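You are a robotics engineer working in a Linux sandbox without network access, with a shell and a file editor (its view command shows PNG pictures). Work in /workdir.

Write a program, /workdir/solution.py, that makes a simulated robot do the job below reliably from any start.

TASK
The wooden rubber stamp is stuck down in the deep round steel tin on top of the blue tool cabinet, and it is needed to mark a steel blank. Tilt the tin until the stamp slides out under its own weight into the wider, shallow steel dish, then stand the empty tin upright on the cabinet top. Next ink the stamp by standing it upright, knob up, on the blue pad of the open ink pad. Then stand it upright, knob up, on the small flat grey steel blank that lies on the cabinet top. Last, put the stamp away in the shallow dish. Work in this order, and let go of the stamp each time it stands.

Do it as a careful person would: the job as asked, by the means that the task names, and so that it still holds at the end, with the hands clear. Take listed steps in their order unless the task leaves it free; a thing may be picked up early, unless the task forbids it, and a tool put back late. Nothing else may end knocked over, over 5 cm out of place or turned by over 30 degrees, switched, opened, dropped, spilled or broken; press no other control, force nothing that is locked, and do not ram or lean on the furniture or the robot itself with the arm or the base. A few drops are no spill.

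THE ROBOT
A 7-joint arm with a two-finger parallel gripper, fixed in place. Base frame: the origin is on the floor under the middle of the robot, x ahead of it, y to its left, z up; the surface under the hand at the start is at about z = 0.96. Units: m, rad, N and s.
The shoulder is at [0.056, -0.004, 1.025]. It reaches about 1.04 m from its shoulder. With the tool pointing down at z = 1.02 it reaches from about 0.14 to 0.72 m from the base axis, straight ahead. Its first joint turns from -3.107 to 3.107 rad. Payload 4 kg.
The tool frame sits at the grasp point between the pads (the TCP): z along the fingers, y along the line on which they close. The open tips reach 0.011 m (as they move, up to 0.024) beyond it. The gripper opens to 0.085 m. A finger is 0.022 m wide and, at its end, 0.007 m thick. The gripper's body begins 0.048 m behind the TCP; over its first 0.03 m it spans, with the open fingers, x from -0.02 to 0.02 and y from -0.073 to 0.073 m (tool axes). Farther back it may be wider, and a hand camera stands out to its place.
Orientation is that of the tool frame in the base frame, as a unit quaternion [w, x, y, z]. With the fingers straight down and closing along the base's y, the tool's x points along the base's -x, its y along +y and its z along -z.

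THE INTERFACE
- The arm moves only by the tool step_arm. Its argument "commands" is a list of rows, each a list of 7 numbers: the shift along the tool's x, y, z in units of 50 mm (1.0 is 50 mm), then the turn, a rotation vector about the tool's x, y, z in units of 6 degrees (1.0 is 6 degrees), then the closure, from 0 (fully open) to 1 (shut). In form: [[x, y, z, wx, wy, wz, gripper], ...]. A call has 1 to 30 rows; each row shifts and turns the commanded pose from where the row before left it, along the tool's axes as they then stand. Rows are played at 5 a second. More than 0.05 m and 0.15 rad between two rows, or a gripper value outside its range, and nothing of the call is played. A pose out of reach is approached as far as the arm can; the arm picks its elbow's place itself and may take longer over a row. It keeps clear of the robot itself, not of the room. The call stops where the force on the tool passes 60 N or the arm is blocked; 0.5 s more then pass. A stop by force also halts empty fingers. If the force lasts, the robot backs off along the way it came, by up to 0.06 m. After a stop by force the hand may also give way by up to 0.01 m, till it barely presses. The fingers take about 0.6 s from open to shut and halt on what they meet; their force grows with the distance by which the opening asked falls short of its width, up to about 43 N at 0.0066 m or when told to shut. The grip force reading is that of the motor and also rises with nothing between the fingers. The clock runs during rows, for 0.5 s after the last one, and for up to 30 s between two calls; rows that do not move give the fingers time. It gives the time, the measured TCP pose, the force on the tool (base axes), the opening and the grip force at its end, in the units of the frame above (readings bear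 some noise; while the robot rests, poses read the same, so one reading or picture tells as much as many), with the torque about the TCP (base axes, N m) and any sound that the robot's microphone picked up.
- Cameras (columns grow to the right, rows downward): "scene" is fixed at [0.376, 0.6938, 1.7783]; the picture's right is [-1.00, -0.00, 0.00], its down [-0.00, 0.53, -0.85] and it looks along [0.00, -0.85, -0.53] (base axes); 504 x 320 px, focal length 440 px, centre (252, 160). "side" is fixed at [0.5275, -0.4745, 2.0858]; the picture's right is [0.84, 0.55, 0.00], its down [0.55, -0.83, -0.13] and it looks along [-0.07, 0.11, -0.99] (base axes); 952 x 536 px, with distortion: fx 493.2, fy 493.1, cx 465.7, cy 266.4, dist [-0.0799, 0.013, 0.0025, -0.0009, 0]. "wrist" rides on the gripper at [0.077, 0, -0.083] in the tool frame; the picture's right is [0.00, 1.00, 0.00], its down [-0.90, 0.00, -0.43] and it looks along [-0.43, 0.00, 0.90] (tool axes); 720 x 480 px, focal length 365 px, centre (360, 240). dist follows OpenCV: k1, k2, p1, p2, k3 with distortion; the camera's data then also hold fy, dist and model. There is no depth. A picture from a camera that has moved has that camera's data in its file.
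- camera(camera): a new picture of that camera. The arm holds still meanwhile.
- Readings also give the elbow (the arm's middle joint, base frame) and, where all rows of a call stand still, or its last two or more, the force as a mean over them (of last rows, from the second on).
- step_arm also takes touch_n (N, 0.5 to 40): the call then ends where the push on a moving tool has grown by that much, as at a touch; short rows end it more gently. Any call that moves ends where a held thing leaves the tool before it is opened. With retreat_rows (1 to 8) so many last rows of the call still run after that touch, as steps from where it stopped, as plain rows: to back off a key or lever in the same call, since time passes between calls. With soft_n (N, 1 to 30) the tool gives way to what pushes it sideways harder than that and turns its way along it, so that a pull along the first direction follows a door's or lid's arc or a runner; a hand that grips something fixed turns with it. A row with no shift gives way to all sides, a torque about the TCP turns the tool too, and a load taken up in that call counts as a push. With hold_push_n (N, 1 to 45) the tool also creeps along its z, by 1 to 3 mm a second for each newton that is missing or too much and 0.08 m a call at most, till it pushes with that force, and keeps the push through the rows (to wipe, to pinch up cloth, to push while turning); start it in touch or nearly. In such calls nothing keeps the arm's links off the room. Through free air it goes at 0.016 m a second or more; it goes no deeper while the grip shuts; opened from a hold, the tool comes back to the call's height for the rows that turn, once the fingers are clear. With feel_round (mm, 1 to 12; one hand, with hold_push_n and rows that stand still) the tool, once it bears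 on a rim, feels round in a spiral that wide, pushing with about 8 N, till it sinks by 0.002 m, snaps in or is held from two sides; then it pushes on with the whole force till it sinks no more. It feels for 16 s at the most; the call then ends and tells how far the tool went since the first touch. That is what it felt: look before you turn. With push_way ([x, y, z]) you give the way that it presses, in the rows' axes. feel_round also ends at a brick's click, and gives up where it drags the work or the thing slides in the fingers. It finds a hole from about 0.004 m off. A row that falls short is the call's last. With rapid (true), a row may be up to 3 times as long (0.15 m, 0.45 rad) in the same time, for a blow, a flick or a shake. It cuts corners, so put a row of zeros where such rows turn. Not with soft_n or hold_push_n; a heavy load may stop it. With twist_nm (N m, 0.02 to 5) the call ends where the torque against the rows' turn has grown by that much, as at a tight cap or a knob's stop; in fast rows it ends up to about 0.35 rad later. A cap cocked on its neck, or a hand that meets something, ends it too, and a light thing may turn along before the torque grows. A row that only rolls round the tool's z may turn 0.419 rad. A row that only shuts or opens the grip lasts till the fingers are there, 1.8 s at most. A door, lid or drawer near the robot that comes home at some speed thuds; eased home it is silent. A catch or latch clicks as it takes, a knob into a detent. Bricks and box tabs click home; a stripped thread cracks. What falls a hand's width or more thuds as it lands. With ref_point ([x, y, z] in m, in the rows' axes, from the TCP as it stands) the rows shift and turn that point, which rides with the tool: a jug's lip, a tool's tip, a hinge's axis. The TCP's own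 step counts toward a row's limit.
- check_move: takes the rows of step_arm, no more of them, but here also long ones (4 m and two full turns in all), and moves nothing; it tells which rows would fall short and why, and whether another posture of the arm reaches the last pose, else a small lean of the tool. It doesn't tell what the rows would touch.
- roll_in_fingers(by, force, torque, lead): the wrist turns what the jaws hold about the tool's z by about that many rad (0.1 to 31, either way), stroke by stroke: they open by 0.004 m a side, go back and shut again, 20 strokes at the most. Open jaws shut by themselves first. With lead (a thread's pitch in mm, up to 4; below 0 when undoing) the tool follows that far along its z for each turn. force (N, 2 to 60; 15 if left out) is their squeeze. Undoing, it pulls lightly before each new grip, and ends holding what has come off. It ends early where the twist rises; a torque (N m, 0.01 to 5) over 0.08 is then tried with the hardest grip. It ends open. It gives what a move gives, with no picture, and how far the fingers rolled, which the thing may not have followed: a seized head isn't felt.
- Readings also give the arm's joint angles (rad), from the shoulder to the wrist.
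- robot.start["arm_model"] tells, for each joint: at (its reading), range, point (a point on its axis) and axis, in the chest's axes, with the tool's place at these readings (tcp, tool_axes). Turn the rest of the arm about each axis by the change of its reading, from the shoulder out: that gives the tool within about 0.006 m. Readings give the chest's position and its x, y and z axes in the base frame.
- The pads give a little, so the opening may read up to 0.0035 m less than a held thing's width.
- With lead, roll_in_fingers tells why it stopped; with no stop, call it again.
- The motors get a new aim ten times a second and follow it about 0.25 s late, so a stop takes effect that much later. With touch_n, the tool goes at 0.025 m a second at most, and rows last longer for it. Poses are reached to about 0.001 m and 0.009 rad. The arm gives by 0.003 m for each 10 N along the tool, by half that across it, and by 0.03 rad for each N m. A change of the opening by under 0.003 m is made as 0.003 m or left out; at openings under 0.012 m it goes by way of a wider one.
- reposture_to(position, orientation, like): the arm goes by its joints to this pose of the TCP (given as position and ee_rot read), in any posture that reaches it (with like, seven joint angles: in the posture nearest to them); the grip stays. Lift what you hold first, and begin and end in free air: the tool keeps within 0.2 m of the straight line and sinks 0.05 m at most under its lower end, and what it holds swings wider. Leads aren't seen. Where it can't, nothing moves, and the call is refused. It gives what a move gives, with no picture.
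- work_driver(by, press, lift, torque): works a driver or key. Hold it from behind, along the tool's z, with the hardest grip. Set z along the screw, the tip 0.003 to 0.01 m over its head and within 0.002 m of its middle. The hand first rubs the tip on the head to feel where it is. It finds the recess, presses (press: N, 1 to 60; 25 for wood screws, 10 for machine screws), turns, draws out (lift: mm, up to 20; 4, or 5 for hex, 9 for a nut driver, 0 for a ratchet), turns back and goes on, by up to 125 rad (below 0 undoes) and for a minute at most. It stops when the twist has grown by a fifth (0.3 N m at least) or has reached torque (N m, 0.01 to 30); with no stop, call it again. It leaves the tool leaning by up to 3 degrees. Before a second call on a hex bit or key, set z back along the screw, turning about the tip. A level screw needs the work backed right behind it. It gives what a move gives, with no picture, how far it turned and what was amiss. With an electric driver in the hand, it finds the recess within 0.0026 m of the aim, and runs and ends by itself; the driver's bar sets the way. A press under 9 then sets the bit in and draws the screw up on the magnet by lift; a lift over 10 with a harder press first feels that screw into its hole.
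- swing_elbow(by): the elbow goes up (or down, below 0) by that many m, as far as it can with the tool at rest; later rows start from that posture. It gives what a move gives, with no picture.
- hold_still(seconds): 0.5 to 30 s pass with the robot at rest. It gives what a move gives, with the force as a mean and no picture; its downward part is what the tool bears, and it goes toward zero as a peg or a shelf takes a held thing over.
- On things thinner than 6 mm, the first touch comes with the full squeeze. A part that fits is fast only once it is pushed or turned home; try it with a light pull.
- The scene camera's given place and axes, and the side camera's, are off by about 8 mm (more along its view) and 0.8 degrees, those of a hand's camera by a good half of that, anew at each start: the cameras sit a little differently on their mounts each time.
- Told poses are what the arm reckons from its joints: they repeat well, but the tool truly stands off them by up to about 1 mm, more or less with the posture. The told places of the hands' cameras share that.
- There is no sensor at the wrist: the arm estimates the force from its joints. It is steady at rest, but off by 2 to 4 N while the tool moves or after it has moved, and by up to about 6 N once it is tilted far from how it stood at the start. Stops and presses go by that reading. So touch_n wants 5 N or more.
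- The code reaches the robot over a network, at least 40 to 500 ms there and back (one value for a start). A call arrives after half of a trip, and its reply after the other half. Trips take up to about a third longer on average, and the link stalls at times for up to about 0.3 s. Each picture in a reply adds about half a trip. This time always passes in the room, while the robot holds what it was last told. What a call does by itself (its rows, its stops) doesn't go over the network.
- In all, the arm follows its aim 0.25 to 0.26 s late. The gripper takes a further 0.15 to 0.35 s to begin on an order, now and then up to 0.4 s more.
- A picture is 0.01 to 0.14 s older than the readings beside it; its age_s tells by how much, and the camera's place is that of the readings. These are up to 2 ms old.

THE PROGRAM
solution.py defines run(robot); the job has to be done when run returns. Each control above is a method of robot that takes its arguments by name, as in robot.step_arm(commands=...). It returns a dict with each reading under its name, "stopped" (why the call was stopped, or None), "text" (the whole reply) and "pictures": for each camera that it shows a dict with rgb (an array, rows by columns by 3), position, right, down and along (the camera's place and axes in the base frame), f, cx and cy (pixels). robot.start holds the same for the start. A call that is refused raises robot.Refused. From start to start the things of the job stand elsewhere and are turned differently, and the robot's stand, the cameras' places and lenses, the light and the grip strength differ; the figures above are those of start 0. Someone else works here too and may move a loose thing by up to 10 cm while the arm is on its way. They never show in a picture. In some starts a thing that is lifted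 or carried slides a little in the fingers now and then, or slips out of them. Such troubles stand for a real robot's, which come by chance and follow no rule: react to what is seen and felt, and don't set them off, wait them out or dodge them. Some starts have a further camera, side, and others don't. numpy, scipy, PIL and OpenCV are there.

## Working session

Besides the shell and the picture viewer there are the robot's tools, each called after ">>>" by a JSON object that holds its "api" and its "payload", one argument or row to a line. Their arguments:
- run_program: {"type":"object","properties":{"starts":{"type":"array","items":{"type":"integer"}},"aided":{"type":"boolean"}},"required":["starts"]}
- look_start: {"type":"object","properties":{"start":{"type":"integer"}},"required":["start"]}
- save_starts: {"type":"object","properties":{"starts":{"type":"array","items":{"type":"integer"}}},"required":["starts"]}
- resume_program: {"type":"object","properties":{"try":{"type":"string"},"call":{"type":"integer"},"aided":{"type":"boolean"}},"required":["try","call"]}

Start 0 reads:
t: 0.0
position: [0.2446, -0.2858, 1.253]
ee_rot: [0.001, 0.0, 1.0, 0.0]
contact_force: [0.0, 0.0, 0.0]
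ft_torque: [0.0, 0.0, 0.0]
width: 0.0852
grip_force: 0.0
joint angles: [-0.813, 0.113, 0.234, 1.068, -0.03, 1.962, -2.108]
elbow: [0.09, -0.0401, 1.4428]
chest position: [-0.0, -0.0001, 1.0248]
chest axes: [[1.0, 0.0, 0.0], [0.0, 1.0, 0.0], [0.0, 0.0, 1.0]]
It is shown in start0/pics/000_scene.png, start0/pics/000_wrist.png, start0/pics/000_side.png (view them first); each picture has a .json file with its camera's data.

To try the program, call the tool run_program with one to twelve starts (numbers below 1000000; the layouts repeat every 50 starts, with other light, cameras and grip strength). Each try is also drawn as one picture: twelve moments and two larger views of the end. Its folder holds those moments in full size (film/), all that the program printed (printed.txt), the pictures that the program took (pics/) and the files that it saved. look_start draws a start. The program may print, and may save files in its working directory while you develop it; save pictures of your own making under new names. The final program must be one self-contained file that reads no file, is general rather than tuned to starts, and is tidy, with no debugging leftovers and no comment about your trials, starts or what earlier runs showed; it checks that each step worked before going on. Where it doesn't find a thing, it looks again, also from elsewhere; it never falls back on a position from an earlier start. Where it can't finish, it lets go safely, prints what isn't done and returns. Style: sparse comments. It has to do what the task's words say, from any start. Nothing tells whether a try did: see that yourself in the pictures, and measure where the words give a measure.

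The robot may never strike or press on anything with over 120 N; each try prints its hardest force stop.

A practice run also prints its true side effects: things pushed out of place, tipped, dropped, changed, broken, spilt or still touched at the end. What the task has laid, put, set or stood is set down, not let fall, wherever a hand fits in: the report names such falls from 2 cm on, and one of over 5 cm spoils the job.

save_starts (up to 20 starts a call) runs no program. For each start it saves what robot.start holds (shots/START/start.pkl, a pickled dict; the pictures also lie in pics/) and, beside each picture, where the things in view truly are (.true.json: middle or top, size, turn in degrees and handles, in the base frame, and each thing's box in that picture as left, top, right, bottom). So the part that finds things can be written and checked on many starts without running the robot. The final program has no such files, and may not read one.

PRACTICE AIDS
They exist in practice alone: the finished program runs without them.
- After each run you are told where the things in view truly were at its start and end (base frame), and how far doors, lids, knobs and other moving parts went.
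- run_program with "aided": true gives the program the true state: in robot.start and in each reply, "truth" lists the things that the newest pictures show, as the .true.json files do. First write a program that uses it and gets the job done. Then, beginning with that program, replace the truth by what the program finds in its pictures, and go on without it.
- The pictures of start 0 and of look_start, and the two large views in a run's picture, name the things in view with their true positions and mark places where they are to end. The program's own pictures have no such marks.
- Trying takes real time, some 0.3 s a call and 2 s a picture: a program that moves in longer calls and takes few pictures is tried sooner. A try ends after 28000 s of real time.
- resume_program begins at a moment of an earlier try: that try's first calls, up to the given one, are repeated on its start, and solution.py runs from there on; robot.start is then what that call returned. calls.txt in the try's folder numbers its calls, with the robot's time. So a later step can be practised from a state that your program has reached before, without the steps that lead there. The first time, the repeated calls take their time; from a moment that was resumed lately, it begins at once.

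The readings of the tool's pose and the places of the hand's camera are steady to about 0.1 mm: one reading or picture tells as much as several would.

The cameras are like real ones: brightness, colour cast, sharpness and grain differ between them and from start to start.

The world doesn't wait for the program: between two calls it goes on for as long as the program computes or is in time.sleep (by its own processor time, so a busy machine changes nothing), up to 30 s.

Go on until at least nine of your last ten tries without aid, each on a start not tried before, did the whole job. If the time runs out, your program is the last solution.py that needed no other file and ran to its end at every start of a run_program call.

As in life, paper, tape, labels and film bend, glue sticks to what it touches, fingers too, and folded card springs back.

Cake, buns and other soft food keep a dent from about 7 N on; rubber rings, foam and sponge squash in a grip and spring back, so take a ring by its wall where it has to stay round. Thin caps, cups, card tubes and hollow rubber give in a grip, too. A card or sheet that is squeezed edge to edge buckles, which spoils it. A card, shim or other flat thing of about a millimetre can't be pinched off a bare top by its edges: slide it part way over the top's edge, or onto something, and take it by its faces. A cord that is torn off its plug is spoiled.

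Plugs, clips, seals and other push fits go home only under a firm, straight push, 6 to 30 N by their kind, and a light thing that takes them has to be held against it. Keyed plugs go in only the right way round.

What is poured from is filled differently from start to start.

```bash
cd /workdir; ls -laR . | head -50; cat start0/pics/*.json; nproc; free -g; python3 -c "import cv2, scipy, numpy; print(cv2.__version__, scipy.__version__, numpy.__version__)"; pip list 2>/dev/null
```

```text
.:
total 16
drwxr-xr-x  4 agent agent 4096 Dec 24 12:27 .
drwxr-xr-x 22 root  root  4096 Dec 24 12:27 ..
drwxr-xr-x  2 agent agent 4096 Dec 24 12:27 pics
drwxr-xr-x  3 agent agent 4096 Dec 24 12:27 start0

./pics:
total 8
drwxr-xr-x 2 agent agent 4096 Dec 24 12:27 .
drwxr-xr-x 4 agent agent 4096 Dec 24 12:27 ..

./start0:
total 12
drwxr-xr-x 3 agent agent 4096 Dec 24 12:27 .
drwxr-xr-x 4 agent agent 4096 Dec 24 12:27 ..
drwxr-xr-x 2 agent agent 4096 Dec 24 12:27 pics

./start0/pics:
total 1400
drwxr-xr-x 2 agent agent   4096 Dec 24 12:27 .
drwxr-xr-x 3 agent agent   4096 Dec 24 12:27 ..
-rw-r--r-- 1 agent agent    195 Jan  1  1970 000_scene.json
-rw-r--r-- 1 agent agent 250831 Jan  1  1970 000_scene.png
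-rw-r--r-- 1 agent agent    274 Jan  1  1970 000_side.json
-rw-r--r-- 1 agent agent 770187 Jan  1  1970 000_side.png
-rw-r--r-- 1 agent agent    194 Jan  1  1970 000_wrist.json
-rw-r--r-- 1 agent agent 384051 Jan  1  1970 000_wrist.png
{"position": [0.376, 0.6938, 1.7783], "right": [-1.0, -0.0034, 0.0], "down": [-0.0018, 0.5345, -0.8452], "along": [0.0028, -0.8451, -0.5345], "f": 439.6, "cx": 252.0, "cy": 160.0, "age_s": 0.045}{"position": [0.5275, -0.4745, 2.0858], "right": [0.8351, 0.5501, 0.0], "down": [0.5456, -0.8283, -0.1272], "along": [-0.07, 0.1062, -0.9919], "f": 493.2, "cx": 465.7, "cy": 266.4, "fy": 493.1, "dist": [-0.0799, 0.013, 0.0025, -0.0009, 0], "model": "radial", "age_s": 0.063}{"position": [0.1681, -0.2855, 1.3356], "right": [-0.0019, 1.0, 0.0013], "down": [0.9024, 0.0011, 0.431], "along": [0.431, 0.0019, -0.9024], "f": 365.0, "cx": 360.0, "cy": 240.0, "age_s": 0.044}2
               total        used        free      shared  buff/cache   available
Mem:               3           0           3           0           0           3
Swap:              0           0           0
4.12.0 1.16.1 2.3.5
```

View /workdir/start0/pics/000_scene.png

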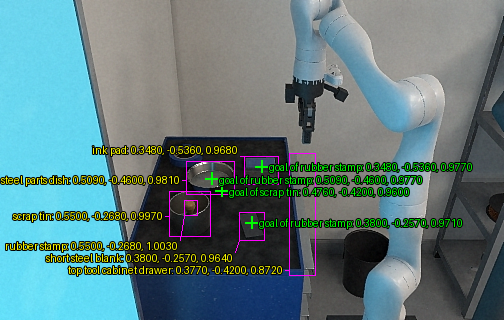

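View /workdir/start0/pics/000_wrist.png

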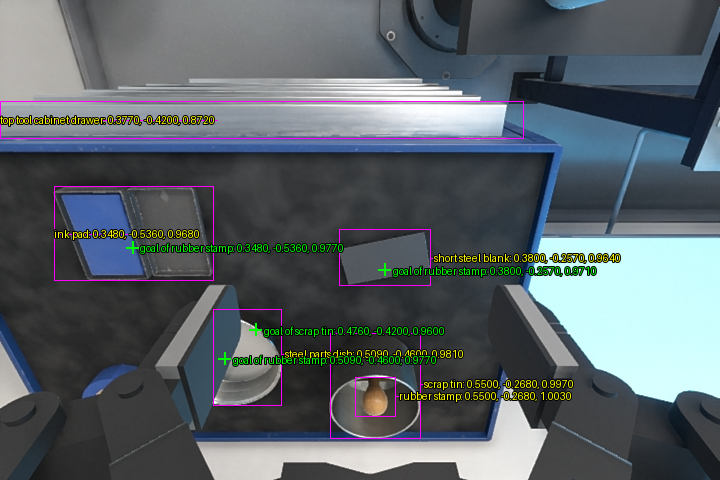

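View /workdir/start0/pics/000_side.png

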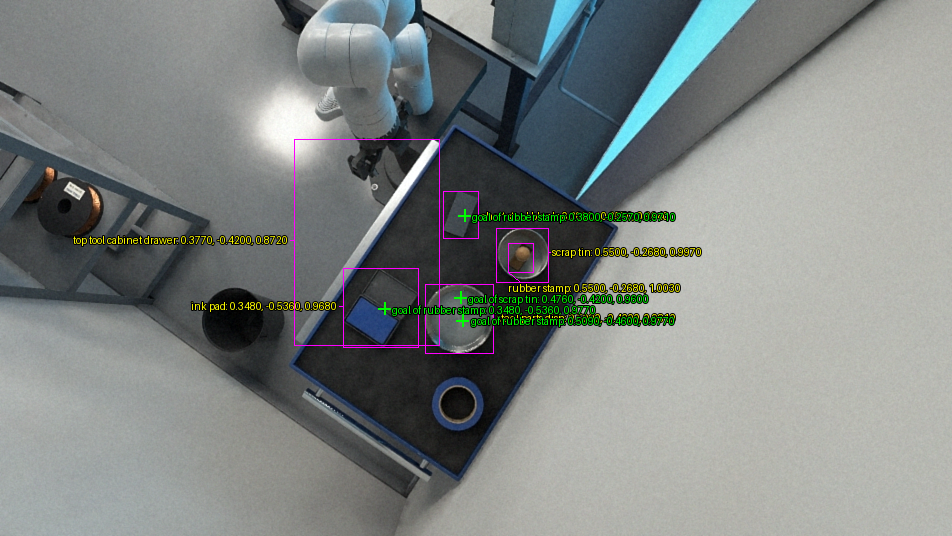

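>>> {"api": "save_starts", "payload": {
  "starts": [0,1,2,3,4,5,6,7,8,9,10,11,12,13,14,15,16,17,18,19]
}}

```text
shots/0: start.pkl, pics/000_scene.true.json, pics/000_wrist.true.json, pics/000_side.true.json
shots/1: start.pkl, pics/000_scene.true.json, pics/000_wrist.true.json, pics/000_side.true.json
shots/2: start.pkl, pics/000_scene.true.json, pics/000_wrist.true.json, pics/000_side.true.json
shots/3: start.pkl, pics/000_scene.true.json, pics/000_wrist.true.json, pics/000_side.true.json
shots/4: start.pkl, pics/000_scene.true.json, pics/000_wrist.true.json, pics/000_side.true.json
shots/5: start.pkl, pics/000_scene.true.json, pics/000_wrist.true.json, pics/000_side.true.json
shots/6: start.pkl, pics/000_scene.true.json, pics/000_wrist.true.json, pics/000_side.true.json
shots/7: start.pkl, pics/000_scene.true.json, pics/000_wrist.true.json, pics/000_side.true.json
shots/8: start.pkl, pics/000_scene.true.json, pics/000_wrist.true.json, pics/000_side.true.json
shots/9: start.pkl, pics/000_scene.true.json, pics/000_wrist.true.json, pics/000_side.true.json
shots/10: start.pkl, pics/000_scene.true.json, pics/000_wrist.true.json, pics/000_side.true.json
shots/11: start.pkl, pics/000_scene.true.json, pics/000_wrist.true.json, pics/000_side.true.json
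shots/12: start.pkl, pics/000_scene.true.json, pics/000_wrist.true.json, pics/000_side.true.json
shots/13: start.pkl, pics/000_scene.true.json, pics/000_wrist.true.json, pics/000_side.true.json
shots/14: start.pkl, pics/000_scene.true.json, pics/000_wrist.true.json, pics/000_side.true.json
shots/15: start.pkl, pics/000_scene.true.json, pics/000_wrist.true.json, pics/000_side.true.json
shots/16: start.pkl, pics/000_scene.true.json, pics/000_wrist.true.json, pics/000_side.true.json
shots/17: start.pkl, pics/000_scene.true.json, pics/000_wrist.true.json, pics/000_side.true.json
shots/18: start.pkl, pics/000_scene.true.json, pics/000_wrist.true.json, pics/000_side.true.json
shots/19: start.pkl, pics/000_scene.true.json, pics/000_wrist.true.json, pics/000_side.true.json
```

```bash
cd /workdir; ls shots/0 shots/0/pics; python3 -m json.tool shots/0/pics/000_wrist.true.json | tr -d ' \n'; echo; python3 -m json.tool shots/0/pics/000_side.true.json | tr -d ' \n'; echo; python3 -c "
import pickle
s=pickle.load(open('shots/0/start.pkl','rb'))
for k,v in s.items():
    if k=='pictures':
        for c,p in v.items(): print(c,{a:(b if a!='rgb' else b.shape) for a,b in p.items()})
    else: print(k,repr(v))
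"
```

```text
shots/0:
pics
start.pkl

shots/0/pics:
000_scene.json
000_scene.png
000_scene.true.json
000_side.json
000_side.png
000_side.true.json
000_wrist.json
000_wrist.png
000_wrist.true.json
{"time_s":0.0,"things":[{"name":"scraptin","centre":[0.55,-0.268,0.997],"size":[0.11,0.11,0.075],"yaw":-90.0,"tilt":0,"foot_top_z":[0.96,1.035],"box":[330,333,420,438]},{"name":"steelpartsdish","centre":[0.509,-0.46,0.981],"size":[0.15,0.146,0.042],"yaw":-95.0,"tilt":0,"foot_top_z":[0.96,1.002],"box":[213,309,281,405]},{"name":"toolcabinettop","top":[0.476,-0.42,0.96],"size":[0.656,0.436],"yaw":-90.0},{"name":"rubberstamp","centre":[0.55,-0.268,1.003],"size":[0.062,0.032,0.078],"yaw":-90.0,"tilt":0,"foot_top_z":[0.964,1.042],"handles":[[0.55,-0.268,1.025]],"box":[355,377,395,416]},{"name":"inkpad","centre":[0.348,-0.536,0.968],"size":[0.11,0.144,0.016],"yaw":1.0,"tilt":0,"foot_top_z":[0.96,0.976],"box":[54,186,213,280]},{"name":"shortsteelblank","centre":[0.38,-0.257,0.964],"size":[0.1,0.05,0.008],"yaw":-77.0,"tilt":0,"foot_top_z":[0.96,0.968],"box":[339,229,430,285]},{"name":"toptoolcabinetdrawer","centre":[0.377,-0.42,0.872],"handles":[[0.214,-0.42,0.912]],"moves":"slides","axis":[-1.0,0.0,0.0],"now":0.0,"shut_open":[0.0,0.375],"box":[0,101,523,138]}]}
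{"time_s":0.0,"things":[{"name":"scraptin","centre":[0.55,-0.268,0.997],"size":[0.11,0.11,0.075],"yaw":-90.0,"tilt":0,"foot_top_z":[0.96,1.035],"box":[496,228,548,282]},{"name":"steelpartsdish","centre":[0.509,-0.46,0.981],"size":[0.15,0.146,0.042],"yaw":-95.0,"tilt":0,"foot_top_z":[0.96,1.002],"box":[425,284,493,353]},{"name":"toolcabinettop","top":[0.476,-0.42,0.96],"size":[0.656,0.436],"yaw":-90.0},{"name":"rubberstamp","centre":[0.55,-0.268,1.003],"size":[0.062,0.032,0.078],"yaw":-90.0,"tilt":0,"foot_top_z":[0.964,1.042],"handles":[[0.55,-0.268,1.025]],"box":[508,243,533,272]},{"name":"inkpad","centre":[0.348,-0.536,0.968],"size":[0.11,0.144,0.016],"yaw":1.0,"tilt":0,"foot_top_z":[0.96,0.976],"box":[343,268,418,347]},{"name":"shortsteelblank","centre":[0.38,-0.257,0.964],"size":[0.1,0.05,0.008],"yaw":-77.0,"tilt":0,"foot_top_z":[0.96,0.968],"box":[443,191,478,238]},{"name":"toptoolcabinetdrawer","centre":[0.377,-0.42,0.872],"handles":[[0.214,-0.42,0.912]],"moves":"slides","axis":[-1.0,0.0,0.0],"now":0.0,"shut_open":[0.0,0.375],"box":[294,139,439,345]}]}
stopped None
text 't: 0.0\nposition: [0.2446, -0.2858, 1.253]\nee_rot: [0.001, 0.0, 1.0, 0.0]\ncontact_force: [0.0, 0.0, 0.0]\nft_torque: [0.0, 0.0, 0.0]\nwidth: 0.0852\ngrip_force: 0.0\njoint angles: [-0.813, 0.113, 0.234, 1.068, -0.03, 1.962, -2.108]\nelbow: [0.09, -0.0401, 1.4428]\nchest position: [-0.0, -0.0001, 1.0248]\nchest axes: [[1.0, 0.0, 0.0], [0.0, 1.0, 0.0], [0.0, 0.0, 1.0]]'
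t 0.0
position [0.2446, -0.2858, 1.253]
ee_rot [0.001, 0.0, 1.0, 0.0]
contact_force [0.0, 0.0, 0.0]
ft_torque [0.0, 0.0, 0.0]
width 0.0852
grip_force 0.0
joint angles [-0.813, 0.113, 0.234, 1.068, -0.03, 1.962, -2.108]
elbow [0.09, -0.0401, 1.4428]
chest position [-0.0, -0.0001, 1.0248]
chest axes [[1.0, 0.0, 0.0], [0.0, 1.0, 0.0], [0.0, 0.0, 1.0]]
scene {'position': array([0.376 , 0.6938, 1.7783]), 'right': array([-1.    , -0.0034,  0.    ]), 'down': array([-0.0018,  0.5345, -0.8452]), 'along': array([ 0.0028, -0.8451, -0.5345]), 'f': 439.6, 'cx': 252.0, 'cy': 160.0, 'age_s': 0.045, 'rgb': (320, 504, 3)}
wrist {'position': array([ 0.1681, -0.2855,  1.3356]), 'right': array([-0.0019,  1.    ,  0.0013]), 'down': array([0.9024, 0.0011, 0.431 ]), 'along': array([ 0.431 ,  0.0019, -0.9024]), 'f': 365.0, 'cx': 360.0, 'cy': 240.0, 'age_s': 0.044, 'rgb': (480, 720, 3)}
side {'position': array([ 0.5275, -0.4745,  2.0858]), 'right': array([0.8351, 0.5501, 0.    ]), 'down': array([ 0.5456, -0.8283, -0.1272]), 'along': array([-0.07  ,  0.1062, -0.9919]), 'f': 493.2, 'cx': 465.7, 'cy': 266.4, 'fy': 493.1, 'dist': array([-0.0799,  0.013 ,  0.0025, -0.0009,  0.    ]), 'model': 'radial', 'age_s': 0.063, 'rgb': (536, 952, 3)}
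arm_model {'at': [-0.81245, 0.11362, 0.23335, 1.06884, -0.02967, 1.96175, -2.10766], 'range': [[-3.05433, 3.05433], [-2.19911, 2.19911], [-3.05433, 3.05433], [0.03491, 2.53073], [-3.05433, 3.05433], [-2.04204, 2.04204], [-3.05433, 3.05433]], 'point': [[0.06, 0.0, -0.1284], [0.0561, -0.0037, 0.0], [0.0679, -0.0254, 0.209], [0.0898, -0.0395, 0.4179], [0.1939, -0.2019, 0.4972], [0.2442, -0.2859, 0.5376], [0.2445, -0.2858, 0.3701]], 'axis': [[0.0, 0.0, 1.0], [0.726, 0.6877, 0.0], [-0.078, 0.0824, -0.9935], [0.8643, 0.5022, -0.0262], [-0.4731, 0.7943, -0.3813], [0.8589, 0.5121, 0.0011], [-0.001, -0.0005, 1.0]], 'slides': [False, False, False, False, False, False, False], 'tcp': [0.2447, -0.2857, 0.2281], 'tool_axes': [[-1.0, -0.0009, -0.001], [-0.0009, 1.0, 0.0005], [0.001, 0.0005, -1.0]]}
```

>>> {"api": "save_starts", "payload": {
  "starts": [20,21,22,23,24,25,26,27,28,29,30,31,32,33,34,35,36,37,38,39]
}}

```text
shots/20: start.pkl, pics/000_scene.true.json, pics/000_wrist.true.json, pics/000_side.true.json
shots/21: start.pkl, pics/000_scene.true.json, pics/000_wrist.true.json, pics/000_side.true.json
shots/22: start.pkl, pics/000_scene.true.json, pics/000_wrist.true.json, pics/000_side.true.json
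shots/23: start.pkl, pics/000_scene.true.json, pics/000_wrist.true.json, pics/000_side.true.json
shots/24: start.pkl, pics/000_scene.true.json, pics/000_wrist.true.json, pics/000_side.true.json
shots/25: start.pkl, pics/000_scene.true.json, pics/000_wrist.true.json, pics/000_side.true.json
shots/26: start.pkl, pics/000_scene.true.json, pics/000_wrist.true.json, pics/000_side.true.json
shots/27: start.pkl, pics/000_scene.true.json, pics/000_wrist.true.json, pics/000_side.true.json
shots/28: start.pkl, pics/000_scene.true.json, pics/000_wrist.true.json, pics/000_side.true.json
shots/29: start.pkl, pics/000_scene.true.json, pics/000_wrist.true.json, pics/000_side.true.json
shots/30: start.pkl, pics/000_scene.true.json, pics/000_wrist.true.json, pics/000_side.true.json
shots/31: start.pkl, pics/000_scene.true.json, pics/000_wrist.true.json, pics/000_side.true.json
shots/32: start.pkl, pics/000_scene.true.json, pics/000_wrist.true.json, pics/000_side.true.json
shots/33: start.pkl, pics/000_scene.true.json, pics/000_wrist.true.json, pics/000_side.true.json
shots/34: start.pkl, pics/000_scene.true.json, pics/000_wrist.true.json, pics/000_side.true.json
shots/35: start.pkl, pics/000_scene.true.json, pics/000_wrist.true.json, pics/000_side.true.json
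shots/36: start.pkl, pics/000_scene.true.json, pics/000_wrist.true.json, pics/000_side.true.json
shots/37: start.pkl, pics/000_scene.true.json, pics/000_wrist.true.json, pics/000_side.true.json
shots/38: start.pkl, pics/000_scene.true.json, pics/000_wrist.true.json, pics/000_side.true.json
shots/39: start.pkl, pics/000_scene.true.json, pics/000_wrist.true.json, pics/000_side.true.json
```

```bash
cd /workdir; cat > tab.py <<'E'
import pickle,json,glob,os,sys
import numpy as np
for n in sorted(int(x) for x in os.listdir('shots')):
    s=pickle.load(open(f'shots/{n}/start.pkl','rb'))
    T={}
    for f in glob.glob(f'shots/{n}/pics/*.true.json'):
        for t in json.load(open(f))['things']: T[t['name']]=t
    print('==',n,s['position'],s['ee_rot'],list(s['pictures']),s['chest position'],s['arm_model']['point'][1], s['joint angles'])
    for k,t in sorted(T.items()):
        print('    ',k,t.get('centre',t.get('top')),t.get('size'),t.get('yaw'),t.get('tilt'),t.get('foot_top_z'),t.get('handles',''))
E
python3 tab.py | head -170
```

```text
== 0 [0.2446, -0.2858, 1.253] [0.001, 0.0, 1.0, 0.0] ['scene', 'wrist', 'side'] [-0.0, -0.0001, 1.0248] [0.0561, -0.0037, 0.0] [-0.813, 0.113, 0.234, 1.068, -0.03, 1.962, -2.108]
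     ink pad [0.348, -0.536, 0.968] [0.11, 0.144, 0.016] 1.0 0 [0.96, 0.976] 
     rubber stamp [0.55, -0.268, 1.003] [0.062, 0.032, 0.078] -90.0 0 [0.964, 1.042] [[0.55, -0.268, 1.025]]
     scrap tin [0.55, -0.268, 0.997] [0.11, 0.11, 0.075] -90.0 0 [0.96, 1.035] 
     short steel blank [0.38, -0.257, 0.964] [0.1, 0.05, 0.008] -77.0 0 [0.96, 0.968] 
     steel parts dish [0.509, -0.46, 0.981] [0.15, 0.146, 0.042] -95.0 0 [0.96, 1.002] 
     tool cabinet top [0.476, -0.42, 0.96] [0.656, 0.436] -90.0 None None 
     top tool cabinet drawer [0.377, -0.42, 0.872] None None None None [[0.214, -0.42, 0.912]]
== 1 [0.3646, -0.094, 1.2524] [0.0, -0.001, 1.0, 0.0] ['scene', 'wrist', 'side'] [0.0, -0.0, 1.0249] [0.0624, -0.0048, 0.0] [0.468, 0.063, 0.864, 1.145, -0.051, 1.955, -2.763]
     ink pad [0.436, -0.559, 0.968] [0.11, 0.144, 0.016] 119.0 0 [0.96, 0.976] 
     rubber stamp [0.6, -0.1, 1.003] [0.062, 0.032, 0.078] -90.0 0 [0.964, 1.042] [[0.6, -0.1, 1.025]]
     scrap tin [0.6, -0.1, 0.997] [0.11, 0.11, 0.075] -90.0 0 [0.96, 1.035] 
     short steel blank [0.422, -0.195, 0.964] [0.1, 0.05, 0.008] -136.0 0 [0.96, 0.968] 
     steel parts dish [0.59, -0.25, 0.981] [0.15, 0.146, 0.042] -90.0 0 [0.96, 1.002] 
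     tool cabinet top [0.526, -0.32, 0.96] [0.656, 0.436] -90.0 None None 
     top tool cabinet drawer [0.427, -0.32, 0.872] None None None None [[0.264, -0.32, 0.912]]
== 2 [0.3102, -0.2126, 1.2531] [0.0, 0.0, 1.0, 0.0] ['scene', 'wrist', 'side'] [0.0, -0.0, 1.0249] [0.0571, -0.0045, 0.0] [-0.565, 0.086, 0.169, 1.1, -0.016, 1.958, -2.414]
     ink pad [0.401, -0.544, 0.968] [0.11, 0.144, 0.016] -105.0 0 [0.96, 0.976] 
     rubber stamp [0.55, -0.175, 1.003] [0.062, 0.032, 0.078] -90.0 0 [0.964, 1.042] [[0.55, -0.175, 1.025]]
     scrap tin [0.55, -0.175, 0.997] [0.11, 0.11, 0.075] -90.0 0 [0.96, 1.035] 
     short steel blank [0.347, -0.343, 0.964] [0.1, 0.05, 0.008] -47.0 0 [0.96, 0.968] 
     steel parts dish [0.499, -0.332, 0.981] [0.15, 0.146, 0.042] 86.0 0 [0.96, 1.002] 
     tool cabinet top [0.476, -0.37, 0.96] [0.656, 0.436] -90.0 None None 
     top tool cabinet drawer [0.377, -0.37, 0.872] None None None None [[0.214, -0.37, 0.912]]
== 3 [0.3261, -0.1881, 1.2529] [0.001, 0.0, 1.0, 0.0] ['scene', 'wrist', 'side'] [-0.0001, 0.0, 1.0248] [0.0583, -0.0051, 0.0] [-0.326, 0.077, 0.337, 1.112, -0.028, 1.957, -2.487]
     ink pad [0.497, -0.572, 0.968] [0.11, 0.144, 0.016] 139.0 0 [0.96, 0.976] 
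     rubber stamp [0.6, -0.215, 1.003] [0.062, 0.032, 0.078] -90.0 0 [0.964, 1.042] [[0.6, -0.215, 1.025]]
     scrap tin [0.6, -0.215, 0.997] [0.11, 0.11, 0.075] -90.0 0 [0.96, 1.035] 
     short steel blank [0.36, -0.131, 0.964] [0.1, 0.05, 0.008] -28.0 0 [0.96, 0.968] 
     steel parts dish [0.59, -0.365, 0.981] [0.15, 0.146, 0.042] -90.0 0 [0.96, 1.002] 
     tool cabinet top [0.526, -0.37, 0.96] [0.656, 0.436] -90.0 None None 
     top tool cabinet drawer [0.427, -0.37, 0.872] None None None None [[0.264, -0.37, 0.912]]
== 4 [0.3634, -0.0978, 1.2529] [0.0, 0.0, 1.0, 0.0] ['scene', 'wrist', 'side'] [0.0, 0.0001, 1.0249] [0.0615, -0.0052, 0.0] [0.286, 0.058, 0.674, 1.14, -0.04, 1.955, -2.772]
     ink pad [0.34, -0.404, 0.968] [0.11, 0.144, 0.016] 87.0 0 [0.96, 0.976] 
     rubber stamp [0.55, -0.116, 1.003] [0.062, 0.032, 0.078] -90.0 0 [0.964, 1.042] [[0.55, -0.116, 1.025]]
     scrap tin [0.55, -0.116, 0.997] [0.11, 0.11, 0.075] -90.0 0 [0.96, 1.035] 
     short steel blank [0.314, -0.098, 0.964] [0.1, 0.05, 0.008] 124.0 0 [0.96, 0.968] 
     steel parts dish [0.505, -0.299, 0.981] [0.15, 0.146, 0.042] -89.0 0 [0.96, 1.002] 
     tool cabinet top [0.476, -0.37, 0.96] [0.656, 0.436] -90.0 None None 
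== 5 [0.3702, -0.0679, 1.2531] [0.0, 0.001, 1.0, -0.001] ['scene', 'wrist', 'side'] [-0.0, -0.0002, 1.0247] [0.0638, -0.0038, 0.0] [0.792, 0.073, 1.148, 1.152, -0.072, 1.958, -2.815]
     ink pad [0.387, -0.383, 0.968] [0.11, 0.144, 0.016] 7.0 0 [0.96, 0.976] 
     rubber stamp [0.6, -0.247, 1.003] [0.062, 0.032, 0.078] -90.0 0 [0.964, 1.042] [[0.6, -0.247, 1.025]]
     scrap tin [0.6, -0.247, 0.997] [0.11, 0.11, 0.075] -90.0 0 [0.96, 1.035] 
     short steel blank [0.422, -0.233, 0.964] [0.1, 0.05, 0.008] -110.0 0 [0.96, 0.968] 
     steel parts dish [0.566, -0.437, 0.981] [0.15, 0.146, 0.042] 93.0 0 [0.96, 1.002] 
     tool cabinet top [0.526, -0.42, 0.96] [0.656, 0.436] -90.0 None None 
== 6 [0.3441, -0.1516, 1.2532] [0.0, 0.003, 1.0, -0.001] ['scene', 'wrist', 'side'] [0.0001, -0.0, 1.0246] [0.0601, -0.0054, 0.0] [0.023, 0.066, 0.585, 1.127, -0.038, 1.957, -2.601]
     ink pad [0.436, -0.248, 0.968] [0.11, 0.144, 0.016] 92.0 0 [0.96, 0.976] 
     masking tape [0.66, -0.2, 0.972] [0.112, 0.112, 0.025] -90.0 0 [0.96, 0.985] 
     rubber stamp [0.6, 0.15, 1.003] [0.062, 0.032, 0.078] -90.0 0 [0.964, 1.042] [[0.6, 0.15, 1.025]]
     scrap tin [0.6, 0.15, 0.997] [0.11, 0.11, 0.075] -90.0 0 [0.96, 1.035] 
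     short steel blank [0.359, -0.014, 0.964] [0.1, 0.05, 0.008] 142.0 0 [0.96, 0.968] 
     steel parts dish [0.625, -0.022, 0.981] [0.15, 0.146, 0.042] -73.0 0 [0.96, 1.002] 
     tool cabinet top [0.526, -0.02, 0.96] [0.656, 0.436] -90.0 None None 
     top tool cabinet drawer [0.427, -0.02, 0.872] None None None None [[0.264, -0.02, 0.912]]
== 7 [0.1359, -0.3507, 1.2532] [0.0, 0.0, 1.0, 0.0] ['scene', 'wrist', 'side'] [0.0, -0.0, 1.0249] [0.0551, -0.0021, 0.0] [-1.162, 0.162, 0.267, 1.012, -0.047, 1.972, -1.733]
     ink pad [0.417, -0.56, 0.968] [0.11, 0.144, 0.016] -148.0 0 [0.96, 0.976] 
     rubber stamp [0.55, -0.157, 1.003] [0.062, 0.032, 0.078] -90.0 0 [0.964, 1.042] [[0.55, -0.157, 1.025]]
     scrap tin [0.55, -0.157, 0.997] [0.11, 0.11, 0.075] -90.0 0 [0.96, 1.035] 
     short steel blank [0.352, -0.33, 0.964] [0.1, 0.05, 0.008] -76.0 0 [0.96, 0.968] 
     steel parts dish [0.508, -0.317, 0.981] [0.15, 0.146, 0.042] -17.0 0 [0.96, 1.002] 
     tool cabinet top [0.476, -0.42, 0.96] [0.656, 0.436] -90.0 None None 
== 8 [0.3458, -0.148, 1.2531] [0.0, 0.0, 1.0, 0.0] ['scene', 'wrist', 'side'] [-0.0001, -0.0001, 1.0247] [0.06, -0.0054, 0.0] [0.007, 0.066, 0.552, 1.127, -0.037, 1.958, -2.611]
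     ink pad [0.396, -0.515, 0.968] [0.11, 0.144, 0.016] 9.0 0 [0.96, 0.976] 
     rubber stamp [0.55, -0.189, 1.003] [0.062, 0.032, 0.078] -90.0 0 [0.964, 1.042] [[0.55, -0.189, 1.025]]
     scrap tin [0.55, -0.189, 0.997] [0.11, 0.11, 0.075] -90.0 0 [0.96, 1.035] 
     short steel blank [0.373, -0.34, 0.964] [0.1, 0.05, 0.008] 28.0 0 [0.96, 0.968] 
     steel parts dish [0.6, -0.384, 0.981] [0.15, 0.146, 0.042] -169.0 0 [0.96, 1.002] 
     tool cabinet top [0.476, -0.37, 0.96] [0.656, 0.436] -90.0 None None 
     top tool cabinet drawer [0.377, -0.37, 0.872] None None None None [[0.214, -0.37, 0.912]]
== 9 [0.1918, -0.3237, 1.253] [-0.001, 0.0, 1.0, -0.001] ['scene', 'wrist', 'side'] [0.0001, -0.0003, 1.025] [0.0558, -0.0033, 0.0] [-0.901, 0.138, 0.367, 1.045, -0.052, 1.967, -1.897]
     ink pad [0.397, -0.583, 0.968] [0.11, 0.144, 0.016] 122.0 0 [0.96, 0.976] 
     rubber stamp [0.6, -0.215, 1.003] [0.062, 0.032, 0.078] -90.0 0 [0.964, 1.042] [[0.6, -0.215, 1.025]]
     scrap tin [0.6, -0.215, 0.997] [0.11, 0.11, 0.075] -90.0 0 [0.96, 1.035] 
     short steel blank [0.386, -0.294, 0.964] [0.1, 0.05, 0.008] 53.0 0 [0.96, 0.968] 
     steel parts dish [0.529, -0.39, 0.981] [0.15, 0.146, 0.042] 177.0 0 [0.96, 1.002] 
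     tool cabinet top [0.526, -0.37, 0.96] [0.656, 0.436] -90.0 None None 
     top tool cabinet drawer [0.427, -0.37, 0.872] None None None None [[0.264, -0.37, 0.912]]
== 10 [0.3108, -0.2113, 1.2525] [-0.001, 0.0, 1.0, 0.001] ['scene', 'wrist', 'side'] [-0.0001, 0.0, 1.0248] [0.0572, -0.0046, 0.0] [-0.546, 0.086, 0.185, 1.101, -0.017, 1.958, -2.417]
     ink pad [0.331, -0.431, 0.968] [0.11, 0.144, 0.016] -2.0 0 [0.96, 0.976] 
     rubber stamp [0.55, -0.153, 1.003] [0.062, 0.032, 0.078] -90.0 0 [0.964, 1.042] [[0.55, -0.153, 1.025]]
     scrap tin [0.55, -0.153, 0.997] [0.11, 0.11, 0.075] -90.0 0 [0.96, 1.035] 
     short steel blank [0.309, -0.278, 0.964] [0.1, 0.05, 0.008] -45.0 0 [0.96, 0.968] 
     steel parts dish [0.589, -0.339, 0.981] [0.15, 0.146, 0.042] -111.0 0 [0.96, 1.002] 
     tool cabinet top [0.476, -0.42, 0.96] [0.656, 0.436] -90.0 None None 
     top tool cabinet drawer [0.377, -0.42, 0.872] None None None None [[0.214, -0.42, 0.912]]
== 11 [0.3505, -0.1365, 1.253] [0.0, 0.0, 1.0, 0.0] ['scene', 'wrist', 'side'] [0.0, -0.0, 1.0249] [0.0598, -0.0054, 0.0] [-0.033, 0.065, 0.461, 1.129, -0.03, 1.957, -2.66]
     ink pad [0.367, -0.502, 0.968] [0.11, 0.144, 0.016] 137.0 0 [0.96, 0.976] 
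     rubber stamp [0.55, -0.185, 1.003] [0.062, 0.032, 0.078] -90.0 0 [0.964, 1.042] [[0.55, -0.185, 1.025]]
     scrap tin [0.55, -0.185, 0.997] [0.11, 0.11, 0.075] -90.0 0 [0.96, 1.035] 
     short steel blank [0.294, -0.098, 0.964] [0.1, 0.05, 0.008] 99.0 0 [0.96, 0.968] 
     steel parts dish [0.586, -0.36, 0.981] [0.15, 0.146, 0.042] 6.0 0 [0.96, 1.002] 
     tool cabinet top [0.476, -0.32, 0.96] [0.656, 0.436] -90.0 None None 
     top tool cabinet drawer [0.377, -0.32, 0.872] None None None None [[0.214, -0.32, 0.912]]
== 12 [0.2511, -0.2803, 1.2531] [0.001, 0.0, 1.0, 0.0] ['scene', 'wrist', 'side'] [0.0001, 0.0, 1.0247] [0.0562, -0.0038, 0.0] [-0.796, 0.112, 0.222, 1.072, -0.028, 1.962, -2.135]
     ink pad [0.433, -0.594, 0.968] [0.11, 0.144, 0.016] 63.0 0 [0.96, 0.976] 
     rubber stamp [0.55, -0.198, 1.003] [0.062, 0.032, 0.078] -90.0 0 [0.964, 1.042] [[0.55, -0.198, 1.025]]
     scrap tin [0.55, -0.198, 0.997] [0.11, 0.11, 0.075] -90.0 0 [0.96, 1.035] 
     short steel blank [0.427, -0.307, 0.964] [0.1, 0.05, 0.008] 47.0 0 [0.96, 0.968] 
     steel parts dish [0.58, -0.354, 0.981] [0.15, 0.146, 0.042] -90.0 0 [0.96, 1.002] 
     tool cabinet top [0.476, -0.42, 0.96] [0.656, 0.436] -90.0 None None 
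     top tool cabinet drawer [0.377, -0.42, 0.872] None None None None [[0.214, -0.42, 0.912]]
== 13 [0.1363, -0.3507, 1.2533] [0.0, 0.0, 1.0, 0.0] ['scene', 'wrist', 'side'] [-0.0002, -0.0, 1.0247] [0.0551, -0.0021, 0.0] [-1.162, 0.162, 0.267, 1.011, -0.047, 1.972, -1.735]
     ink pad [0.384, -0.495, 0.968] [0.11, 0.144, 0.016] -172.0 0 [0.96, 0.976] 
     rubber stamp [0.6, -0.226, 1.003] [0.062, 0.032, 0.078] -90.0 0 [0.964, 1.042] [[0.6, -0.226, 1.025]]
     scrap tin [0.6, -0.226, 0.997] [0.11, 0.11, 0.075] -90.0 0 [0.96, 1.035] 
     short steel blank [0.362, -0.149, 0.964] [0.1, 0.05, 0.008] 0.0 0 [0.96, 0.968] 
     steel parts dish [0.594, -0.399, 0.981] [0.15, 0.146, 0.042] 95.0 0 [0.96, 1.002] 
     tool cabinet top [0.526, -0.37, 0.96] [0.656, 0.436] -90.0 None None 
== 14 [0.3757, -0.0232, 1.2532] [0.001, 0.0, 1.0, 0.0] ['scene', 'wrist', 'side'] [0.0001, -0.0001, 1.0247] [0.065, 0.0019, 0.0] [1.929, -0.394, 1.319, 1.155, 0.431, 2.047, 2.721]
     ink pad [0.372, -0.445, 0.968] [0.11, 0.144, 0.016] -15.0 0 [0.96, 0.976] 
     rubber stamp [0.578, -0.31, 1.003] [0.062, 0.032, 0.078] -90.0 0 [0.964, 1.042] [[0.578, -0.31, 1.025]]
     scrap tin [0.578, -0.31, 0.997] [0.11, 0.11, 0.075] -90.0 0 [0.96, 1.035] 
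     short steel blank [0.32, -0.185, 0.964] [0.1, 0.05, 0.008] -70.0 0 [0.96, 0.968] 
     steel parts dish [0.58, -0.49, 0.981] [0.15, 0.146, 0.042] -67.0 0 [0.96, 1.002] 
     tool cabinet top [0.476, -0.42, 0.96] [0.656, 0.436] -90.0 None None 
== 15 [0.262, -0.2701, 1.2528] [0.0, 0.0, 1.0, 0.0] ['scene', 'wrist', 'side'] [0.0001, -0.0001, 1.0246] [0.0568, -0.0043, 0.0] [-0.63, 0.106, 0.367, 1.082, -0.04, 1.96, -2.164]
     ink pad [0.427, -0.549, 0.968] [0.11, 0.144, 0.016] -32.0 0 [0.96, 0.976] 
     rubber stamp [0.6, -0.213, 1.003] [0.062, 0.032, 0.078] -90.0 0 [0.964, 1.042] [[0.6, -0.213, 1.025]]
     scrap tin [0.6, -0.213, 0.997] [0.11, 0.11, 0.075] -90.0 0 [0.96, 1.035] 
     short steel blank [0.415, -0.296, 0.964] [0.1, 0.05, 0.008] -139.0 0 [0.96, 0.968] 
     steel parts dish [0.617, -0.389, 0.981] [0.15, 0.146, 0.042] -10.0 0 [0.96, 1.002] 
     tool cabinet top [0.526, -0.37, 0.96] [0.656, 0.436] -90.0 None None 
     top tool cabinet drawer [0.427, -0.37, 0.872] None None None None [[0.264, -0.37, 0.912]]
== 16 [0.3693, -0.0703, 1.2533] [0.001, 0.0, 1.0, 0.0] ['scene', 'wrist', 'side'] [-0.0003, -0.0001, 1.0249] [0.0641, -0.0034, 0.0] [0.881, 0.086, 1.278, 1.154, -0.089, 1.96, -2.78]
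     ink pad [0.433, -0.606, 0.968] [0.11, 0.144, 0.016] 158.0 0 [0.96, 0.976] 
     rubber stamp [0.6, -0.116, 1.003] [0.062, 0.032, 0.078] -90.0 0 [0.964, 1.042] [[0.6, -0.116, 1.025]]
     scrap tin [0.6, -0.116, 0.997] [0.11, 0.11, 0.075] -90.0 0 [0.96, 1.035] 
     short steel blank [0.441, -0.27, 0.964] [0.1, 0.05, 0.008] 149.0 0 [0.96, 0.968] 
     steel parts dish [0.615, -0.295, 0.981] [0.15, 0.146, 0.042] 177.0 0 [0.96, 1.002] 
     tool cabinet top [0.526, -0.37, 0.96] [0.656, 0.436] -90.0 None None 
== 17 [0.3763, -0.0156, 1.253] [0.001, 0.0, 1.0, 0.0] ['scene', 'wrist', 'side'] [-0.0001, -0.0001, 1.0247] [0.065, 0.002, 0.0] [1.957, -0.4, 1.311, 1.157, 0.438, 2.049, 2.688]
     ink pad [0.42, -0.549, 0.968] [0.11, 0.144, 0.016] -148.0 0 [0.96, 0.976] 
     rubber stamp [0.55, -0.118, 1.003] [0.062, 0.032, 0.078] -90.0 0 [0.964, 1.042] [[0.55, -0.118, 1.025]]
     scrap tin [0.55, -0.118, 0.997] [0.11, 0.11, 0.075] -90.0 0 [0.96, 1.035] 
     short steel blank [0.36, -0.27, 0.964] [0.1, 0.05, 0.008] -171.0 0 [0.96, 0.968] 
     steel parts dish [0.592, -0.29, 0.981] [0.15, 0.146, 0.042] 111.0 0 [0.96, 1.002] 
     tool cabinet top [0.476, -0.37, 0.96] [0.656, 0.436] -90.0 None None 
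== 18 [0.1487, -0.3453, 1.2529] [0.0, 0.0, 1.0, 0.0] ['scene', 'wrist', 'side'] [-0.0003, -0.0001, 1.0249] [0.0552, -0.0024, 0.0] [-1.103, 0.157, 0.29, 1.019, -0.047, 1.97, -1.77]
     ink pad [0.403, -0.638, 0.968] [0.11, 0.144, 0.016] 138.0 0 [0.96, 0.976] 
     rubber stamp [0.55, -0.142, 1.003] [0.062, 0.032, 0.078] -90.0 0 [0.964, 1.042] [[0.55, -0.142, 1.025]]
     scrap tin [0.55, -0.146, 0.997] [0.11, 0.11, 0.075] -90.0 0 [0.96, 1.035] 
     short steel blank [0.419, -0.219, 0.964] [0.1, 0.05, 0.008] 17.0 0 [0.96, 0.968] 
     steel parts dish [0.411, -0.395, 0.981] [0.15, 0.146, 0.042] -74.0 0 [0.96, 1.002] 
     tool cabinet top [0.476, -0.42, 0.96] [0.656, 0.436] -90.0 None None 
== 19 [0.3735, 0.0413, 1.2531] [0.0, 0.002, 1.0, 0.0] ['scene', 'wrist', 'side'] [-0.0002, -0.0001, 1.025] [0.0645, 0.0029, 0.0] [2.14, -0.398, 1.316, 1.154, 0.436, 2.053, 2.508]
     ink pad [0.365, -0.608, 0.968] [0.11, 0.144, 0.016] 90.0 0 [0.96, 0.976] 
     rubber stamp [0.55, -0.29, 1.003] [0.062, 0.032, 0.078] -90.0 0 [0.964, 1.042] [[0.55, -0.29, 1.025]]
     scrap tin [0.55, -0.29, 0.997] [0.11, 0.11, 0.075] -90.0 0 [0.96, 1.035] 
     short steel blank [0.321, -0.139, 0.964] [0.1, 0.05, 0.008] 179.0 0 [0.96, 0.968] 
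     steel parts dish [0.54, -0.44, 0.981] [0.15, 0.146, 0.042] -90.0 0 [0.96, 1.002] 
     tool cabinet top [0.476, -0.37, 0.96] [0.656, 0.436] -90.0 None None 
== 20 [0.1979, -0.3197, 1.2527] [0.001, -0.001, 1.0, 0.0] ['scene', 'wrist', 'side'] [-0.0, -0.0001, 1.0248] [0.0556, -0.0031, 0.0] [-0.958, 0.134, 0.267, 1.047, -0.038, 1.965, -1.932]
     ink pad [0.348, -0.429, 0.968] [0.11, 0.144, 0.016] -51.0 0 [0.96, 0.976] 
     rubber stamp [0.55, -0.146, 1.003] [0.062, 0.032, 0.078] -90.0 0 [0.964, 1.042] [[0.55, -0.146, 1.025]]
     scrap tin [0.55, -0.146, 0.997] [0.11, 0.11, 0.075] -90.0 0 [0.96, 1.035] 
     short steel blank [0.408, -0.044, 0.964] [0.1, 0.05, 0.008] -85.0 0 [0.96, 0.968] 
     steel parts dish [0.54, -0.336, 0.981] [0.15, 0.146, 0.042] 88.0 0 [0.96, 1.002] 
     tool cabinet top [0.476, -0.32, 0.96] [0.656, 0.436] -90.0 None None 
     top tool cabinet drawer [0.377, -0.32, 0.872] None None None None [[0.214, -0.32, 0.912]]
== 21 [0.4043, 0.2189, 1.2528] [0.0, -0.001, 1.0, 0.0] ['scene', 'wrist', 'side'] [-0.0, 0.0002, 1.025] [0.0624, -0.0048, 0.0] [0.461, 0.309, -0.182, 0.819, 0.061, 2.018, 2.534]
     ink pad [0.69, -0.042, 0.968] [0.11, 0.144, 0.016] 109.0 0 [0.96, 0.976] 
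     rubber stamp [0.539, 0.309, 1.003] [0.062, 0.032, 0.078] -45.0 0 [0.964, 1.042] [[0.539, 0.309, 1.025]]
     scrap tin [0.539, 0.309, 0.997] [0.11, 0.11, 0.075] -45.0 0 [0.96, 1.035] 
     short steel blank [0.366, 0.26, 0.964] [0.1, 0.05, 0.008] -86.0 0 [0.96, 0.968] 
     steel parts dish [0.668, 0.183, 0.981] [0.15, 0.146, 0.042] 44.0 0 [0.96, 1.002] 
     tool cabinet top [0.598, 0.146, 0.96] [0.656, 0.436] -45.0 None None 
     top tool cabinet drawer [0.528, 0.076, 0.872] None None None None [[0.413, -0.039, 0.912]]
== 22 [0.1352, -0.3509, 1.2532] [0.0, 0.0, 1.0, 0.0] ['scene', 'wrist', 'side'] [-0.0001, -0.0, 1.0248] [0.0551, -0.0023, 0.0] [-1.134, 0.162, 0.309, 1.012, -0.054, 1.974, -1.724]
     ink pad [0.365, -0.453, 0.968] [0.11, 0.144, 0.016] -19.0 0 [0.96, 0.976] 
```

>>> {"api": "save_starts", "payload": {
  "starts": [40,41,42,43,44,45,46,47,48,49]
}}

```text
shots/40: start.pkl, pics/000_scene.true.json, pics/000_wrist.true.json, pics/000_side.true.json
shots/41: start.pkl, pics/000_scene.true.json, pics/000_wrist.true.json, pics/000_side.true.json
shots/42: start.pkl, pics/000_scene.true.json, pics/000_wrist.true.json, pics/000_side.true.json
shots/43: start.pkl, pics/000_scene.true.json, pics/000_wrist.true.json, pics/000_side.true.json
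shots/44: start.pkl, pics/000_scene.true.json, pics/000_wrist.true.json, pics/000_side.true.json
shots/45: start.pkl, pics/000_scene.true.json, pics/000_wrist.true.json, pics/000_side.true.json
shots/46: start.pkl, pics/000_scene.true.json, pics/000_wrist.true.json, pics/000_side.true.json
shots/47: start.pkl, pics/000_scene.true.json, pics/000_wrist.true.json, pics/000_side.true.json
shots/48: start.pkl, pics/000_scene.true.json, pics/000_wrist.true.json, pics/000_side.true.json
shots/49: start.pkl, pics/000_scene.true.json, pics/000_wrist.true.json, pics/000_side.true.json
```

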